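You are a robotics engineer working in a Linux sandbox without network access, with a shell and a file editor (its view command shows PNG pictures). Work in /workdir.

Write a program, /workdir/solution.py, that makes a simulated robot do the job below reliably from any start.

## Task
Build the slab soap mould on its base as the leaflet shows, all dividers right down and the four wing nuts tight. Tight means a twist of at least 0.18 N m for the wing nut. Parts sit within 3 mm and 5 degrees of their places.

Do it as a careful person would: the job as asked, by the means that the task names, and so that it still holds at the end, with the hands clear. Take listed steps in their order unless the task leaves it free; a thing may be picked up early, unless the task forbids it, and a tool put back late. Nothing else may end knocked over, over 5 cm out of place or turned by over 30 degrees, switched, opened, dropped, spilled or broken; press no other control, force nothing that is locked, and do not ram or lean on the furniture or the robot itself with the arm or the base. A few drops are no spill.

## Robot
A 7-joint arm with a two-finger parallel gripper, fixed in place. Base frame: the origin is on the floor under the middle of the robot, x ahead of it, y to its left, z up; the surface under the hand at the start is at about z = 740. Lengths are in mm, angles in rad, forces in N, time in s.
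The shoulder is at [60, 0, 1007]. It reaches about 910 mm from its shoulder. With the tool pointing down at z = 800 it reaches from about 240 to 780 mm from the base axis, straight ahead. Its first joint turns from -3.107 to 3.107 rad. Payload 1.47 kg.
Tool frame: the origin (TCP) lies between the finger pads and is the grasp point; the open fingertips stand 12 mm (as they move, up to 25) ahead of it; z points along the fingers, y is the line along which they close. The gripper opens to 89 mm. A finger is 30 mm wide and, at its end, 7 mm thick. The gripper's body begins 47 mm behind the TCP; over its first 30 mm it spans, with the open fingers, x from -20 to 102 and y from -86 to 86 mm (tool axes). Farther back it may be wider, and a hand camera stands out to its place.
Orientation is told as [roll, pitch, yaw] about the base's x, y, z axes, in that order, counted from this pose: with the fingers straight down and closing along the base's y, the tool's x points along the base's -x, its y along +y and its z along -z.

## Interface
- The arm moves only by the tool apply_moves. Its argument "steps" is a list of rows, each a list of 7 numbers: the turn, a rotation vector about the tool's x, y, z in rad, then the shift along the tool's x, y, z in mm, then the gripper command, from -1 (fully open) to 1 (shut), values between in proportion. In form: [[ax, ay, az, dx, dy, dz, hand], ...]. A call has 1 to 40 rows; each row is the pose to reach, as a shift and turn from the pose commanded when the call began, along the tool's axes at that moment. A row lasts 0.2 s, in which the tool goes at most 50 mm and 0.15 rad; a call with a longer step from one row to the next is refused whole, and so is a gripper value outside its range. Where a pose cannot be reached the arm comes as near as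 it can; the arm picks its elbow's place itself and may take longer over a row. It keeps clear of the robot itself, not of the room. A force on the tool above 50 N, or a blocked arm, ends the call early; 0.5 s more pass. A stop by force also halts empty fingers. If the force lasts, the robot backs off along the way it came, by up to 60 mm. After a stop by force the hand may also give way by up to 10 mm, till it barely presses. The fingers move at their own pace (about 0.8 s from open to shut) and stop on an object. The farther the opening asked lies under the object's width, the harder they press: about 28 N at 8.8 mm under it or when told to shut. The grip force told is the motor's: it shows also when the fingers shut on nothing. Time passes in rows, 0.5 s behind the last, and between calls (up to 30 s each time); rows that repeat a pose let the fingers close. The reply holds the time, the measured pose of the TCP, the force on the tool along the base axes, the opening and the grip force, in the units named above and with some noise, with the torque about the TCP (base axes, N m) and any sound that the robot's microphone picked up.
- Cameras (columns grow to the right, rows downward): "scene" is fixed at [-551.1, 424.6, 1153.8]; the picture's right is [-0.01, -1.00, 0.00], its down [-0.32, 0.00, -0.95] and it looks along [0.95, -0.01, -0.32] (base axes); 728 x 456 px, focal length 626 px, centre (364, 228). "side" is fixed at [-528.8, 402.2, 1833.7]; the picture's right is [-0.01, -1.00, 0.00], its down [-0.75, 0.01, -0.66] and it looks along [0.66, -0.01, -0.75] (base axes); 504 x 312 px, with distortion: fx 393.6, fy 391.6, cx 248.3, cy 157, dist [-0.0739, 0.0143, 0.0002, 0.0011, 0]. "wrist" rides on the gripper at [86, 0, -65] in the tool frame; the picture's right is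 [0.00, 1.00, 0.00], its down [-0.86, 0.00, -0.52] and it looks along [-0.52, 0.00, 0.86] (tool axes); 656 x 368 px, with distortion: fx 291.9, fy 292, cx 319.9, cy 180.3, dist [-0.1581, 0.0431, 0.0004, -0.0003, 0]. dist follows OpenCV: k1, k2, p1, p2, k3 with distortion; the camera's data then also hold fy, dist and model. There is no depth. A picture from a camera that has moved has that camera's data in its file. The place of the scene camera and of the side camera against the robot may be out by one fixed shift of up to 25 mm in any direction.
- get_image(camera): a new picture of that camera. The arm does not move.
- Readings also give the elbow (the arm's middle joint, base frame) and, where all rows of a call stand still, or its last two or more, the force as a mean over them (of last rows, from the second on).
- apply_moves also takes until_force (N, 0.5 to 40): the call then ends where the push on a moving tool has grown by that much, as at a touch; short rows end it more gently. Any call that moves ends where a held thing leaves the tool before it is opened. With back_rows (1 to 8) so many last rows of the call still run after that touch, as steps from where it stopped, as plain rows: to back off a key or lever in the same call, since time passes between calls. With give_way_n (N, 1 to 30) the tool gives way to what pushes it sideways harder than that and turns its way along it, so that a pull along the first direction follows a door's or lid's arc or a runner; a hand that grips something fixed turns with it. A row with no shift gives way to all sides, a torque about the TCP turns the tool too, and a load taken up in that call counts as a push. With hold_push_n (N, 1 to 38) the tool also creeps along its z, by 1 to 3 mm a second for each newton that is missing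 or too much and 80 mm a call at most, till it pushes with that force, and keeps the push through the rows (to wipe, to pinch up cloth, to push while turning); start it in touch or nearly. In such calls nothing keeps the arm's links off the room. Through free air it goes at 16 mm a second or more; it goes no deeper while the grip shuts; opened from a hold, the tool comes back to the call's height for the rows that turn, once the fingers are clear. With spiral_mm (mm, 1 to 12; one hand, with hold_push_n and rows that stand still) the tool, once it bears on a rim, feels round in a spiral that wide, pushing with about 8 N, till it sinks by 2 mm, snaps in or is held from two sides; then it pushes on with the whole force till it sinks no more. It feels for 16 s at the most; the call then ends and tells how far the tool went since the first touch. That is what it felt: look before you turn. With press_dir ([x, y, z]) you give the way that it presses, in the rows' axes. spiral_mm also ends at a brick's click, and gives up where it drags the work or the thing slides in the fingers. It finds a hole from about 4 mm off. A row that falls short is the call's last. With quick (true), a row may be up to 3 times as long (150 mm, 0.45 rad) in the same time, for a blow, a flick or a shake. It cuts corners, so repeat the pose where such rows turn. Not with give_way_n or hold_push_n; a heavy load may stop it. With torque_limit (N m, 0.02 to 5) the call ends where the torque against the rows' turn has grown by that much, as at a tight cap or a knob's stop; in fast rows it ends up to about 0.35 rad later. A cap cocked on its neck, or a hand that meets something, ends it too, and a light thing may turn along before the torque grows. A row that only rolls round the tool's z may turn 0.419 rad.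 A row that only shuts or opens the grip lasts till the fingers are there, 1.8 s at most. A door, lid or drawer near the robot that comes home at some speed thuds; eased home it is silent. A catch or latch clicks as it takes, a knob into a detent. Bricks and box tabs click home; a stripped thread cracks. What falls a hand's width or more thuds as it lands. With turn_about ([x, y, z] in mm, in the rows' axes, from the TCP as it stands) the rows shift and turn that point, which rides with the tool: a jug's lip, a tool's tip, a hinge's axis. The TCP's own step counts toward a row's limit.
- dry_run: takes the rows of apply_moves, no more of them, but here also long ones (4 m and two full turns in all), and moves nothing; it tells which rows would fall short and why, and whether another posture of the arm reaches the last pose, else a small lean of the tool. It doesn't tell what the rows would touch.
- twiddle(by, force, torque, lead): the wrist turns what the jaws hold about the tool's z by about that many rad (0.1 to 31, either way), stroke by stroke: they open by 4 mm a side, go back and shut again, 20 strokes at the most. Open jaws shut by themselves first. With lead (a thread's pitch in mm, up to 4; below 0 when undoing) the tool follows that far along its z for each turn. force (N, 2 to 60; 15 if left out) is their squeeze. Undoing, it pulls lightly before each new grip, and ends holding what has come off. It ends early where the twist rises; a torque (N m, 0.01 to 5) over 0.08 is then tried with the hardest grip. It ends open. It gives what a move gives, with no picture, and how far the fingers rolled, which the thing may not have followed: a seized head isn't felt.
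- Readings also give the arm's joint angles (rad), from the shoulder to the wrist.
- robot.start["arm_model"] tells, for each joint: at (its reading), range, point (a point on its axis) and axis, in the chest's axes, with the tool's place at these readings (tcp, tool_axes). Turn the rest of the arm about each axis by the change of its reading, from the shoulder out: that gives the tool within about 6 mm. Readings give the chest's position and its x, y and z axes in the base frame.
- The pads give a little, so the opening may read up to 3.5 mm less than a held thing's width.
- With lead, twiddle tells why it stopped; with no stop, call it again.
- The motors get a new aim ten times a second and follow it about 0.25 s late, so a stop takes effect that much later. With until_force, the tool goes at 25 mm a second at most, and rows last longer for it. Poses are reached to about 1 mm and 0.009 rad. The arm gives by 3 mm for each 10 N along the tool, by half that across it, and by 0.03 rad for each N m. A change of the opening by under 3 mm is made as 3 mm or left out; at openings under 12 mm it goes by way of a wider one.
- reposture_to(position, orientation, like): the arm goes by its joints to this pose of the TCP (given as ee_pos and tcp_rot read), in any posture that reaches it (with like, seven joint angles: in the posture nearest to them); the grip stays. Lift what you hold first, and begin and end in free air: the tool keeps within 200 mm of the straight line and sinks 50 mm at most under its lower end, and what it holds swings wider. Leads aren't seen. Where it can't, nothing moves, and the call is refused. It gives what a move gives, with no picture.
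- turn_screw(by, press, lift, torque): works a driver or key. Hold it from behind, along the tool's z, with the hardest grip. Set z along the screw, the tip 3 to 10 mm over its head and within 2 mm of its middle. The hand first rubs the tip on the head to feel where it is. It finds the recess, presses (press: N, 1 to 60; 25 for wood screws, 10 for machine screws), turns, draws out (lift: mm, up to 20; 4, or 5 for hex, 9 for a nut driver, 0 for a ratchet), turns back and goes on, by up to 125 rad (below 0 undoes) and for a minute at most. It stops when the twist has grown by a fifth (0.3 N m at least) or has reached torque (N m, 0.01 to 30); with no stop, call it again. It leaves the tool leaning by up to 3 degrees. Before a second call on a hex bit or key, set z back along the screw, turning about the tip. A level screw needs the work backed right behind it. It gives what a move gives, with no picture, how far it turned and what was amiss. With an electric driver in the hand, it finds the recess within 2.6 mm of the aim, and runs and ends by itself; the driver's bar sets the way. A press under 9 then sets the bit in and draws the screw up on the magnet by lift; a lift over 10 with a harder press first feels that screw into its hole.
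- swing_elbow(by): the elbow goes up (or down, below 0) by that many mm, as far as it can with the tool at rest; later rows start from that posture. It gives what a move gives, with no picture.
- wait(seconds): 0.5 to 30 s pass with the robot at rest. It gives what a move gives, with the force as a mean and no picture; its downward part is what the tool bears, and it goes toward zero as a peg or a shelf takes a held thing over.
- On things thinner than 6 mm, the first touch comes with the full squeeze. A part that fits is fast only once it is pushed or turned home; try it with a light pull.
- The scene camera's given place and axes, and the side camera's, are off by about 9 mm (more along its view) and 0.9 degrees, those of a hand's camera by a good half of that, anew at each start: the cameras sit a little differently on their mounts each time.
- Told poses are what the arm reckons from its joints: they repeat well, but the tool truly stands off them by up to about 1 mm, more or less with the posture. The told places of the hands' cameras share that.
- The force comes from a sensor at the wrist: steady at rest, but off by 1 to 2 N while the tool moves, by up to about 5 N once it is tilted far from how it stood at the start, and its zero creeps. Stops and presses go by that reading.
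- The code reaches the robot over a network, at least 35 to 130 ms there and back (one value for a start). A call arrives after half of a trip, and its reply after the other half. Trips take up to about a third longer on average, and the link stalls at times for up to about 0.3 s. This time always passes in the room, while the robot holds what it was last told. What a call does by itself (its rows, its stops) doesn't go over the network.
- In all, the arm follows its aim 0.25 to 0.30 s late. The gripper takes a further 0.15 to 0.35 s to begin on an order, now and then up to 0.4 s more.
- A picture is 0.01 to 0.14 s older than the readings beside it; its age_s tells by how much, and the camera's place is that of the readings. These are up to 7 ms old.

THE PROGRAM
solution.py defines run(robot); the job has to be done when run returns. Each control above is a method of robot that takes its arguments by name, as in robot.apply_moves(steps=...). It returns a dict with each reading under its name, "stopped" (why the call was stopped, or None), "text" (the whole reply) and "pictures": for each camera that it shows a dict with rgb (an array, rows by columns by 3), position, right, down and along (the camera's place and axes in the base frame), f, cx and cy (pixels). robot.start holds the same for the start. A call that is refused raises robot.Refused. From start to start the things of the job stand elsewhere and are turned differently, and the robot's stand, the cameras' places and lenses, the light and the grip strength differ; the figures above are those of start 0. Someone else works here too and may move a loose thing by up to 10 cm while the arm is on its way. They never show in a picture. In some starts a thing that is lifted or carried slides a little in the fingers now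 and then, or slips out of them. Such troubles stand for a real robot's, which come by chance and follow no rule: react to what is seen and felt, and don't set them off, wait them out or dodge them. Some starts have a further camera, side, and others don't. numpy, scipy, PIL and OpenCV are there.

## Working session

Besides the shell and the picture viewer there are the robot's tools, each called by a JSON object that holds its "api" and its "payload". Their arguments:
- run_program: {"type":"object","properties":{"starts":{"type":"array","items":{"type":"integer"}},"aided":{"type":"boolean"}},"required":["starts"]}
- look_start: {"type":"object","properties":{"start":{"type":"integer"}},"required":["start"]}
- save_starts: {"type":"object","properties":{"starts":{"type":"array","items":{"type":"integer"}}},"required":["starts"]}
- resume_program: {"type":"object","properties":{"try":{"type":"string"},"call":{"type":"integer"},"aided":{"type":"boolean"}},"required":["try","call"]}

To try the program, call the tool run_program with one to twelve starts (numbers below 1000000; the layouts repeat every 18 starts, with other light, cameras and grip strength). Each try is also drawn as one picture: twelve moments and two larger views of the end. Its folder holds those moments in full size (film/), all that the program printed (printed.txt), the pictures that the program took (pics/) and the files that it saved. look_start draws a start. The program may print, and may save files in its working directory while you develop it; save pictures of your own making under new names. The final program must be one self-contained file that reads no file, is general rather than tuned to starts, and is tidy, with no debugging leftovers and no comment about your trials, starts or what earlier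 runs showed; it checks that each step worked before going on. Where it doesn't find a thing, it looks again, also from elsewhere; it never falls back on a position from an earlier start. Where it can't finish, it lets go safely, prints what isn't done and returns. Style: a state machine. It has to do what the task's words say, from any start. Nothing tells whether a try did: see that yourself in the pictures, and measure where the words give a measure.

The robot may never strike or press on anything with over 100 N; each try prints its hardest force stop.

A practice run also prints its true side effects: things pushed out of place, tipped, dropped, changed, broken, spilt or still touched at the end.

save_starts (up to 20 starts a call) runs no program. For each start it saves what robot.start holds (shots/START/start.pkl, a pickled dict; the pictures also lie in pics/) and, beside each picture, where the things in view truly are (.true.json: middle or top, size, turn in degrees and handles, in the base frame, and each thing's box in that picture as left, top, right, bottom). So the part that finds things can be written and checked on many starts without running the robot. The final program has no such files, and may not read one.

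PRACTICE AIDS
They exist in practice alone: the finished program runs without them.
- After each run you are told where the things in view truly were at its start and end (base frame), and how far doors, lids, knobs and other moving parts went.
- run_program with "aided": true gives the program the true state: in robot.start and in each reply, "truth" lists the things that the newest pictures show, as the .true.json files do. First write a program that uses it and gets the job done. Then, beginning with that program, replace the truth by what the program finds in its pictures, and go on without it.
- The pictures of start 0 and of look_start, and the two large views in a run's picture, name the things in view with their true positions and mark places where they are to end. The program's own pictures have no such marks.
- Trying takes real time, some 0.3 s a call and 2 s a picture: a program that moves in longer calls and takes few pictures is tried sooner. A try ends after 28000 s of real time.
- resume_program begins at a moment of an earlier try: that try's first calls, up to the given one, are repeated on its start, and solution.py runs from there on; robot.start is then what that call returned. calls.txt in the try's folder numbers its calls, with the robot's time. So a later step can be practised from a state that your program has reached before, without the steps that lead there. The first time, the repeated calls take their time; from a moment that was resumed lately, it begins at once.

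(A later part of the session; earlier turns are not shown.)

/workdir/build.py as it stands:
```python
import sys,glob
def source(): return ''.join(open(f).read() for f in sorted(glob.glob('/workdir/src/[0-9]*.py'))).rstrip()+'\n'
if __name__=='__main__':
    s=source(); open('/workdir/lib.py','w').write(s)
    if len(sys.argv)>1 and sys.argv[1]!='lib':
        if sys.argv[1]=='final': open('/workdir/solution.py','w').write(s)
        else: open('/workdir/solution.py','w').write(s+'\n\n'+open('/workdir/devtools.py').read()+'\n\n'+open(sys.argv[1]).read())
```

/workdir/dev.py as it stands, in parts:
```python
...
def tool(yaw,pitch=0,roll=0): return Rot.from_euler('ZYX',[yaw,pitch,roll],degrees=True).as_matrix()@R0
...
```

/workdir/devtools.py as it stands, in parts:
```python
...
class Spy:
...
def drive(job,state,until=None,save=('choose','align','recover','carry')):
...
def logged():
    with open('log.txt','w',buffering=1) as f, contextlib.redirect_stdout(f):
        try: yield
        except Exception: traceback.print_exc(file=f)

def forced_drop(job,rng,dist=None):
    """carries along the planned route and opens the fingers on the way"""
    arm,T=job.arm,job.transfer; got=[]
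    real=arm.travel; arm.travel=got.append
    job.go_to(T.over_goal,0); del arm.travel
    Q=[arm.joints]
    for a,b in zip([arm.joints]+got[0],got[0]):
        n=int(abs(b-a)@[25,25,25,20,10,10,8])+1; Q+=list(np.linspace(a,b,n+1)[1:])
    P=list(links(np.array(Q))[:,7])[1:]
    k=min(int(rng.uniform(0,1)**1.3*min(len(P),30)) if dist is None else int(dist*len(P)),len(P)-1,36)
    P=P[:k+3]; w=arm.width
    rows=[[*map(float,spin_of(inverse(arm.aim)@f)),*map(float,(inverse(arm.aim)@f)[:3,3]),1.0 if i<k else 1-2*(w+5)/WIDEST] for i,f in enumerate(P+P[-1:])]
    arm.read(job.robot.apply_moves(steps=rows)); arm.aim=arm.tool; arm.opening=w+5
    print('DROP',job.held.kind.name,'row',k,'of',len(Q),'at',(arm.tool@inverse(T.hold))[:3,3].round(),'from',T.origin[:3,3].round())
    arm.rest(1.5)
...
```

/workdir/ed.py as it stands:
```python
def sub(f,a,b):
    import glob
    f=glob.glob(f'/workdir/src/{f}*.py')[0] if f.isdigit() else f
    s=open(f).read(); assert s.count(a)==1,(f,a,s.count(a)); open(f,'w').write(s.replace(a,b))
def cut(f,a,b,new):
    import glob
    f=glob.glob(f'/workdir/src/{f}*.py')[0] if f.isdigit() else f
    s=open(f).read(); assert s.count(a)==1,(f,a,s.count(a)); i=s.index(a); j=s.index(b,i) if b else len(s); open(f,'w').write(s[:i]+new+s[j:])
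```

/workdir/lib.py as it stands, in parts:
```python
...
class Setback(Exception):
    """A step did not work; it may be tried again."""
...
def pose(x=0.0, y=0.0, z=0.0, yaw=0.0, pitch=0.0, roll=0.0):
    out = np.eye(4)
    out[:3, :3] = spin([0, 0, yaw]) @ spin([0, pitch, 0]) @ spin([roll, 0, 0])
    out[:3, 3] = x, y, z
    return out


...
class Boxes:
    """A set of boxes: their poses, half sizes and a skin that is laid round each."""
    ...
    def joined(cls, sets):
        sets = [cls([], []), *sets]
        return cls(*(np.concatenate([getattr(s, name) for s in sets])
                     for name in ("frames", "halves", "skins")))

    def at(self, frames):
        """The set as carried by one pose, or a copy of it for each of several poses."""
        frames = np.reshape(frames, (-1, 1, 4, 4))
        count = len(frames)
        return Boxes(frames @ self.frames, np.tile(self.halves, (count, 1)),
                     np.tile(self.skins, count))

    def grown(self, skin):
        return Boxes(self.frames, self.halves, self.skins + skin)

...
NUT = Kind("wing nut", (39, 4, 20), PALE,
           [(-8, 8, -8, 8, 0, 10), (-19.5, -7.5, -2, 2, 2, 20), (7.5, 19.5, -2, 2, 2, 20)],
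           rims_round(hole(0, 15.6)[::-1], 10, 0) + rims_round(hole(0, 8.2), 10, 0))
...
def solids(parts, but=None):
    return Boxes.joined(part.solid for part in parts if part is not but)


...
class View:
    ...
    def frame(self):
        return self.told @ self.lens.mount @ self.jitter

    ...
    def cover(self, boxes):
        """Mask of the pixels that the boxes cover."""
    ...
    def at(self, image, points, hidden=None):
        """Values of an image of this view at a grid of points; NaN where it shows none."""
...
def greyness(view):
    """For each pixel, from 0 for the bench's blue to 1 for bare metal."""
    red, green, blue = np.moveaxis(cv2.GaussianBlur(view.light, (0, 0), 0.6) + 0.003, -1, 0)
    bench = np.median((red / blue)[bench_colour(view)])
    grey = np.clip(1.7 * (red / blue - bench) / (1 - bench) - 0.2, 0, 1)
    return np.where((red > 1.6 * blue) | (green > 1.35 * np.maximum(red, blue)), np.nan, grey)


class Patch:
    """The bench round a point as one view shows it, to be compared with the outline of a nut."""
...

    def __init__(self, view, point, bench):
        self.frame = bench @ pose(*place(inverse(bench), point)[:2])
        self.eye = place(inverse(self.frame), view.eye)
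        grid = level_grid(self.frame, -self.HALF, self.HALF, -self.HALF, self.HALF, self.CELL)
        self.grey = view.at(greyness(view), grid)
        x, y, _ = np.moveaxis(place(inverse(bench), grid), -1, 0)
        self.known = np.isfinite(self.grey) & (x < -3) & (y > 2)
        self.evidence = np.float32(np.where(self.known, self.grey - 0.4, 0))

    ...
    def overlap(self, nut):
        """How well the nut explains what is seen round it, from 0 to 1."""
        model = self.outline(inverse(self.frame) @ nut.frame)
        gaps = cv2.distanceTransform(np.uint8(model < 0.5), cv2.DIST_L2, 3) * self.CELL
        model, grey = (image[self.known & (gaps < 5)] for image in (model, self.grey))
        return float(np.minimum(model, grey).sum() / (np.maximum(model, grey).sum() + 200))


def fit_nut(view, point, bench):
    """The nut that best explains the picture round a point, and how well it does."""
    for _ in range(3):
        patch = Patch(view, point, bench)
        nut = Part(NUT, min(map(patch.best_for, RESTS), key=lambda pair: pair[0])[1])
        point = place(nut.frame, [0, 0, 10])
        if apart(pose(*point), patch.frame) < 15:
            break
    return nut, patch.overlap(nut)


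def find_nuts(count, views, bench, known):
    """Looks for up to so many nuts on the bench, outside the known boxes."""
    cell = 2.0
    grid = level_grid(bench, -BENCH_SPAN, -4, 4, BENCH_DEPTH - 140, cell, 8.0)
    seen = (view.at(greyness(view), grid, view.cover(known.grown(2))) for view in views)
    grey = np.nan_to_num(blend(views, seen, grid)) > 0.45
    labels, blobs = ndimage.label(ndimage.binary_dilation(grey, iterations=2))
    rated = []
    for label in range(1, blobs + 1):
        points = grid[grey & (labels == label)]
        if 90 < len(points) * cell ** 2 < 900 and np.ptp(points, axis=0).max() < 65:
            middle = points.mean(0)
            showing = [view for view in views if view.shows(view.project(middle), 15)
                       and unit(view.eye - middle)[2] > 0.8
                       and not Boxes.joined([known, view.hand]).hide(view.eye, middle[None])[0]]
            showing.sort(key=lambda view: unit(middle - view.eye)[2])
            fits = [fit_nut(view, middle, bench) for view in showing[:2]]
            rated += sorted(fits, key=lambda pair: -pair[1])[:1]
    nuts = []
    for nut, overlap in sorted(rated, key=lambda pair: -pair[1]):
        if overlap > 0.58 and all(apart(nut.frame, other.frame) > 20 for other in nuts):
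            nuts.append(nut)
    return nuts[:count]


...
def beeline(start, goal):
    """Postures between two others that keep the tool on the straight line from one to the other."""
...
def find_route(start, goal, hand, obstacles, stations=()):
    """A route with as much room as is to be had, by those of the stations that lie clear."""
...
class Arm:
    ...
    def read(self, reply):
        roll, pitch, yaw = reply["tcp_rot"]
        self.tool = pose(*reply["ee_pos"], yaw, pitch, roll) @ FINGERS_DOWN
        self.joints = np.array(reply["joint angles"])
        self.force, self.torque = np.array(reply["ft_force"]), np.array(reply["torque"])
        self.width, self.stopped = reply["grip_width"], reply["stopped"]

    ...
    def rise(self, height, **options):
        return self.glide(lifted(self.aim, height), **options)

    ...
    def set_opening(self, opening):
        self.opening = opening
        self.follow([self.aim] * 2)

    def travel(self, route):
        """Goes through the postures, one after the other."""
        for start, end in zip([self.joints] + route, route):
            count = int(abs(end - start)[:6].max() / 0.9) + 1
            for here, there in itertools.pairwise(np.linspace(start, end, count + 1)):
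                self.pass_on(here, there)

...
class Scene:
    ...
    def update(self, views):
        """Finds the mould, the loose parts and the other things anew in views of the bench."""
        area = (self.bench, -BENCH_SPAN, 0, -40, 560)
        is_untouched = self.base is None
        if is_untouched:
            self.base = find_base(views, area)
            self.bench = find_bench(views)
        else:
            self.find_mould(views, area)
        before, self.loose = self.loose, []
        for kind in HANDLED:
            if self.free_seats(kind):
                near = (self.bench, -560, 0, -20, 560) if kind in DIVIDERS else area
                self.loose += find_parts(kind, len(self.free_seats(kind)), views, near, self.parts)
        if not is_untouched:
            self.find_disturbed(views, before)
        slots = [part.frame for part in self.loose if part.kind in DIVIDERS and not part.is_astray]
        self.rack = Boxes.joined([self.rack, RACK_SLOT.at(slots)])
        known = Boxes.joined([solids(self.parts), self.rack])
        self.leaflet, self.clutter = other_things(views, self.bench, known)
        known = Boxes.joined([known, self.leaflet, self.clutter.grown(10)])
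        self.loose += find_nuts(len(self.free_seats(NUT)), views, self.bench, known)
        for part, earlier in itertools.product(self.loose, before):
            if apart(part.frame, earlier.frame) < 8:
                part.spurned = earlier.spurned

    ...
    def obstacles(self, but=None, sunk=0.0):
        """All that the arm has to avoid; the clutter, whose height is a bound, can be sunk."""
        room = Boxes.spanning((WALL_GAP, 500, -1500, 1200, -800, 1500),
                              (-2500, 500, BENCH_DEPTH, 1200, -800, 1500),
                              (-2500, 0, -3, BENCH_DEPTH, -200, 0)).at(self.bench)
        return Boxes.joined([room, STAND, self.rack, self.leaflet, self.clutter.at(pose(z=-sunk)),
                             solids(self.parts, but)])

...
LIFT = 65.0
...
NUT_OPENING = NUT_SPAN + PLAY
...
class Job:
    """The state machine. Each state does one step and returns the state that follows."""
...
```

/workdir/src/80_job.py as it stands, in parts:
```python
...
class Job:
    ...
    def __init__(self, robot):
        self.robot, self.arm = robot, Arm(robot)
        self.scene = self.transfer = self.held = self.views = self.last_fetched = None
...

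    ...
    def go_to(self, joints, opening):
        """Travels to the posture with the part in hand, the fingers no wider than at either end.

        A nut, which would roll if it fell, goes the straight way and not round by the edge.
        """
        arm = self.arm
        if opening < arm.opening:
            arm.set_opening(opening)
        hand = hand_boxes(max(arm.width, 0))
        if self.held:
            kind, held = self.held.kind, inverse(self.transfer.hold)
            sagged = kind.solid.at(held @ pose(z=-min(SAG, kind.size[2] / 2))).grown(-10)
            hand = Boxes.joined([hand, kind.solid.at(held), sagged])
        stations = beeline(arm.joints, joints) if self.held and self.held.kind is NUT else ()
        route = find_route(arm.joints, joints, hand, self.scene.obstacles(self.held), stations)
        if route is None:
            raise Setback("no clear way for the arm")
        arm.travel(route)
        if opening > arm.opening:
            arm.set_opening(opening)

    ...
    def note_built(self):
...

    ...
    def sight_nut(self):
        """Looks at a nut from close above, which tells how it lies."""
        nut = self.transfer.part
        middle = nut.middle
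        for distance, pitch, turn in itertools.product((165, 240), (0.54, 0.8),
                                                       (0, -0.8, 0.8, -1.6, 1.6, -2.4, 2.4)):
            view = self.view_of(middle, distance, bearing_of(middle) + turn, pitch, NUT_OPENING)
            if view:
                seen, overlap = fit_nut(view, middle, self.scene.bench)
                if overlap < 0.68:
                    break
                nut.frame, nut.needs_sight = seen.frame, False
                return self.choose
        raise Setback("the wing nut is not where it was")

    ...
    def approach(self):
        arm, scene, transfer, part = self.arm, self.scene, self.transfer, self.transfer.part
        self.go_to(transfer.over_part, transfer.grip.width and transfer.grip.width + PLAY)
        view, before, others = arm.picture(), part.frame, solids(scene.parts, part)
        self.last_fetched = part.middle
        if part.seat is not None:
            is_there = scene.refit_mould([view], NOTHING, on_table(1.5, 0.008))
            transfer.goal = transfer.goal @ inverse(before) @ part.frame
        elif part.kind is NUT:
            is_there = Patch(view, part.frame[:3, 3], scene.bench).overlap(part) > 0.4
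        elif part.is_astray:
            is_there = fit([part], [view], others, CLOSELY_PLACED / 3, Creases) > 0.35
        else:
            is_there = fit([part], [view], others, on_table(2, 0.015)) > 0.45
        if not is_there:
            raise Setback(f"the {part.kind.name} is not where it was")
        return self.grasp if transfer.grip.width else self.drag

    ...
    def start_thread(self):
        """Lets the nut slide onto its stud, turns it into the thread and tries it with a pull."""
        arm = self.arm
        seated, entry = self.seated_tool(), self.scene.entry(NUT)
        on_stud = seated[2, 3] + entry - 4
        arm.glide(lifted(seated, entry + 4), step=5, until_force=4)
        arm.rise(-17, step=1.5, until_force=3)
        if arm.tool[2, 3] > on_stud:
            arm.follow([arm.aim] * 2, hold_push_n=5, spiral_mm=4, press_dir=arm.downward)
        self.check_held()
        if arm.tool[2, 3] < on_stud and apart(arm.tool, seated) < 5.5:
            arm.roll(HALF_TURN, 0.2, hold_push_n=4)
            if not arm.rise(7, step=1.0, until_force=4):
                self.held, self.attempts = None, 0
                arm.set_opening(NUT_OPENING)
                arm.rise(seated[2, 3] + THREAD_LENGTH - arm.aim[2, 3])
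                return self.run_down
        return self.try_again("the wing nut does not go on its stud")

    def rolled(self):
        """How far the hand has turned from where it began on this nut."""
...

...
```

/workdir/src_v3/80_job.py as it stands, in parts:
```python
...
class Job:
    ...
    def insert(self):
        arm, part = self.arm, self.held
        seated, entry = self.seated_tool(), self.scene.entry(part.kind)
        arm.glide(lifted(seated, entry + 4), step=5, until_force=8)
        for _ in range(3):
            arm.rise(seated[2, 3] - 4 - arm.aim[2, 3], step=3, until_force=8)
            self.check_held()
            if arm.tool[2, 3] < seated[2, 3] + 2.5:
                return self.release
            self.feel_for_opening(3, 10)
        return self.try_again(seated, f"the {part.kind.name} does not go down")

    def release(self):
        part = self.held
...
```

View /workdir/v/m.jpg

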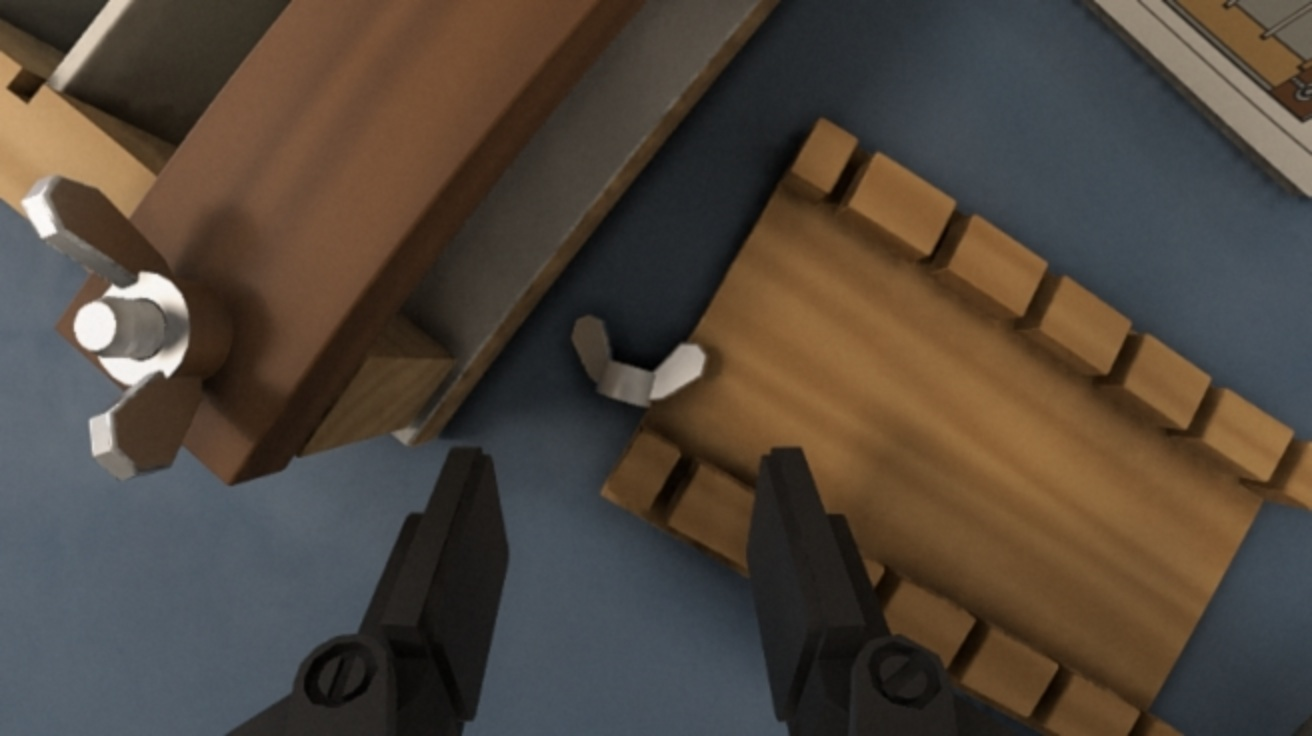

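```bash
cd /workdir && cat > e_.py <<'EOF'
from ed import *
sub('55','''    def __init__(self, view, point, bench):
''','''    def __init__(self, view, point, bench, others):
''')
sub('55','''        self.grey = view.at(greyness(view), grid)
''','''        self.grey = view.at(greyness(view), grid, view.cover(others.grown(1.5)))
''')
sub('55','''def fit_nut(view, point, bench):''','''def fit_nut(view, point, bench, others):''')
sub('55','''        patch = Patch(view, point, bench)''','''        patch = Patch(view, point, bench, others)''')
sub('55','''    seen = (view.at(greyness(view), grid, view.cover(known.grown(2))) for view in views)
''','''    seen = (view.at(np.nan_to_num(greyness(view)), grid, view.cover(known.grown(2)))
            for view in views)
''')
sub('55','''fit_nut(view, middle, bench) for''','''fit_nut(view, middle, bench, known) for''')
sub('70','''        known = Boxes.joined([known, self.leaflet, self.clutter.grown(10)])
''','''        known = Boxes.joined([solids(self.parts), self.leaflet, self.clutter.grown(10)])
''')
sub('80','''fit_nut(view, middle, self.scene.bench)''','''fit_nut(view, middle, self.scene.bench, solids(self.scene.mould))''')
sub('80','''            is_there = Patch(view, part.frame[:3, 3], scene.bench).overlap(part) > 0.4
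''','''            patch = Patch(view, part.frame[:3, 3], scene.bench, solids(scene.mould))
            is_there = patch.overlap(part) > 0.4
''')
sub('80','''        arm.set_opening(NUT_OPENING)
        arm.rise(LIFT, step=15)
        self.note_built()
''','''        self.transfer.flip = self.transfer.flip @ pose(yaw=-self.rolled())
        arm.set_opening(NUT_OPENING)
        arm.rise(LIFT, step=15)
        self.note_built()
''')
cut('80','''        stations = beeline(arm.joints, joints) if''','''        if opening > arm.opening:''','''        for _ in range(3):
            stations = beeline(arm.joints, joints) if self.held and self.held.kind is NUT else ()
            route = find_route(arm.joints, joints, hand, self.scene.obstacles(self.held), stations)
            if route or not arm.rise(35, step=10, until_force=5):
                break
        if not route:
            raise Setback("no clear way for the arm")
        arm.travel(route)
''')
EOF
python3 e_.py && cat ed.py && sed -n 52,82p src/80_job.py && python3 build.py lib
```

```text
def sub(f,a,b):
    import glob
    f=glob.glob(f'/workdir/src/{f}*.py')[0] if f.isdigit() else f
    s=open(f).read(); assert s.count(a)==1,(f,a,s.count(a)); open(f,'w').write(s.replace(a,b))
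def cut(f,a,b,new):
    import glob
    f=glob.glob(f'/workdir/src/{f}*.py')[0] if f.isdigit() else f
    s=open(f).read(); assert s.count(a)==1,(f,a,s.count(a)); i=s.index(a); j=s.index(b,i) if b else len(s); open(f,'w').write(s[:i]+new+s[j:])
        try:
            return state()
        except (Setback, self.robot.Refused) as trouble:
            print(f"Setback in {state.__name__}: {trouble}")
            self.setbacks += 1
            return self.recover if self.setbacks <= MOST_SETBACKS else self.give_up

    # ---- means that the states share

    def go_to(self, joints, opening):
        """Travels to the posture with the part in hand, the fingers no wider than at either end.

        A nut, which would roll if it fell, goes the straight way and not round by the edge.
        """
        arm = self.arm
        if opening < arm.opening:
            arm.set_opening(opening)
        hand = hand_boxes(max(arm.width, 0))
        if self.held:
            kind, held = self.held.kind, inverse(self.transfer.hold)
            sagged = kind.solid.at(held @ pose(z=-min(SAG, kind.size[2] / 2))).grown(-10)
            hand = Boxes.joined([hand, kind.solid.at(held), sagged])
        for _ in range(3):
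            stations = beeline(arm.joints, joints) if self.held and self.held.kind is NUT else ()
            route = find_route(arm.joints, joints, hand, self.scene.obstacles(self.held), stations)
            if route or not arm.rise(35, step=10, until_force=5):
                break
        if not route:
            raise Setback("no clear way for the arm")
        arm.travel(route)
        if opening > arm.opening:
```

```bash
cd /workdir && python3 - <<'EOF'
s=open('devtools.py').read()
s=s.replace("def forced_drop(job,rng,dist=None):","def forced_drop(job,rng,dist=None,mm=None):")
s=s.replace("    P=P[:k+3]; w=arm.width\n","    if mm is not None:\n        c=np.cumsum(np.linalg.norm(np.diff([arm.tool[:3,3]]+[f[:3,3] for f in P],axis=0),axis=1)); k=min(int(np.searchsorted(c,mm)),len(P)-1,36)\n    P=P[:k+3]; w=arm.width\n")
open('devtools.py','w').write(s)
EOF
cat > x_n.py <<'EOF'
def run(robot):
    with logged():
        robot=Spy(robot,False); robot.loud='all'; job=Job(robot)
        state=drive(job,job.orient,lambda j,s:s.__name__=='choose')
        rng=np.random.default_rng(int(abs(job.scene.base.frame[0,3])*1000))
        done=set()
        def stop(j,s):
            if j.setbacks>=6: return True
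            return s.__name__=='carry' and j.held.kind is NUT and len(j.scene.built) not in done and (j.transfer.seat is not None or rng.uniform()<0.4)
        while True:
            state=drive(job,state,stop,save=('choose','align','recover','grasp','drag','set_down','survey','sight_nut'))
            if not state or job.setbacks>=6: break
            done.add(len(job.scene.built)); forced_drop(job,rng,mm=rng.uniform(0,220)); job.arm.set_opening(0); job.setbacks+=1; state=job.recover
        print('END',state and state.__name__)
EOF
python3 build.py x_n.py; grep -h -B3 "left the tool" runs/04[189]*/log.txt | grep -v "^--" | cut -c1-130 | grep "^#" | sed -e 's/ r=.*//' | head -70
```

```text
#852 apply_ n=2  t=1484 (0.3) p=[453.2, 178.2, 813.5]
#853 apply_ n=8 {'until_force': 5} t=1486 (0.6) p=[453.2, 178.0, 775.1]
#854 apply_ n=2  t=1488 (0.5) p=[453.2, 177.9, 775.1]
#855 apply_ n=6  t=1490 (1.1) p=[452.8, 177.6, 840.4]
#754 apply_ n=2  t=1377 (0.6) p=[474.5, 90.9, 768.8]
#755 apply_ n=6  t=1379 (1.0) p=[473.8, 91.8, 830.3]
#756 repost n=0  t=1380 (0.7) p=[450.3, 66.3, 814.8]
#277 apply_ n=2  t=460 (0.5) p=[555.9, 329.7, 834.5]
#278 apply_ n=8 {'until_force': 5} t=462 (0.6) p=[555.4, 329.1, 796.3]
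#281 apply_ n=2  t=465 (0.8) p=[555.5, 329.1, 796.8]
#282 apply_ n=6  t=467 (3.7) p=[556.2, 329.9, 862.3]
#878 apply_ n=6  t=1575 (1.0) p=[442.5, 158.4, 840.6]
#879 repost n=0  t=1576 (0.6) p=[442.2, 158.4, 866.5]
#880 repost n=0  t=1578 (0.8) p=[464.9, 360.1, 903.8]
#805 repost n=0  t=1383 (0.5) p=[475.6, 134.7, 854.5]
#806 repost n=0  t=1384 (0.7) p=[452.1, 69.9, 822.1]
#807 repost n=0  t=1386 (0.7) p=[466.4, 70.2, 819.8]
#808 repost n=0  t=1387 (0.4) p=[469.4, 82.0, 819.7]
#927 repost n=0  t=1596 (0.4) p=[441.5, 188.0, 855.6]
#928 repost n=0  t=1598 (0.7) p=[375.1, 206.5, 815.7]
#929 repost n=0  t=1599 (0.7) p=[383.4, 223.5, 812.8]
#930 repost n=0  t=1601 (0.6) p=[403.4, 213.8, 814.5]
#852 apply_ n=2  t=1447 (0.3) p=[487.9, 85.0, 813.4]
#853 apply_ n=8 {'until_force': 5} t=1449 (0.5) p=[487.5, 85.1, 775.8]
#854 apply_ n=2  t=1451 (0.5) p=[487.5, 85.1, 775.8]
#855 apply_ n=3  t=1452 (0.5) p=[487.7, 84.9, 805.6]
#435 apply_ n=2  t=732 (0.3) p=[448.7, 200.9, 804.2]
#436 apply_ n=8 {'until_force': 5} t=734 (0.5) p=[448.3, 201.5, 766.4]
#439 apply_ n=2  t=737 (0.8) p=[448.1, 201.4, 766.2]
#440 apply_ n=6  t=739 (0.7) p=[448.7, 201.4, 831.2]
#895 apply_ n=2  t=1560 (0.3) p=[494.1, 222.4, 813.9]
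#896 apply_ n=8 {'until_force': 5} t=1562 (0.6) p=[494.7, 222.4, 775.4]
#897 apply_ n=2  t=1563 (0.5) p=[494.7, 222.5, 775.6]
#898 apply_ n=3  t=1565 (0.5) p=[494.4, 222.1, 806.0]
#681 apply_ n=2  t=1165 (0.3) p=[338.8, -187.8, 813.4]
#682 apply_ n=8 {'until_force': 5} t=1168 (0.5) p=[338.5, -187.8, 775.5]
#683 apply_ n=2  t=1169 (0.6) p=[338.5, -187.8, 775.7]
#684 apply_ n=3  t=1171 (0.6) p=[338.3, -188.4, 805.6]
#1030 apply_ n=2  t=1791 (0.5) p=[466.7, -160.6, 775.4]
#1031 apply_ n=3  t=1792 (0.7) p=[466.1, -160.4, 805.7]
#1032 repost n=0  t=1794 (0.7) p=[511.5, -44.8, 832.6]
```

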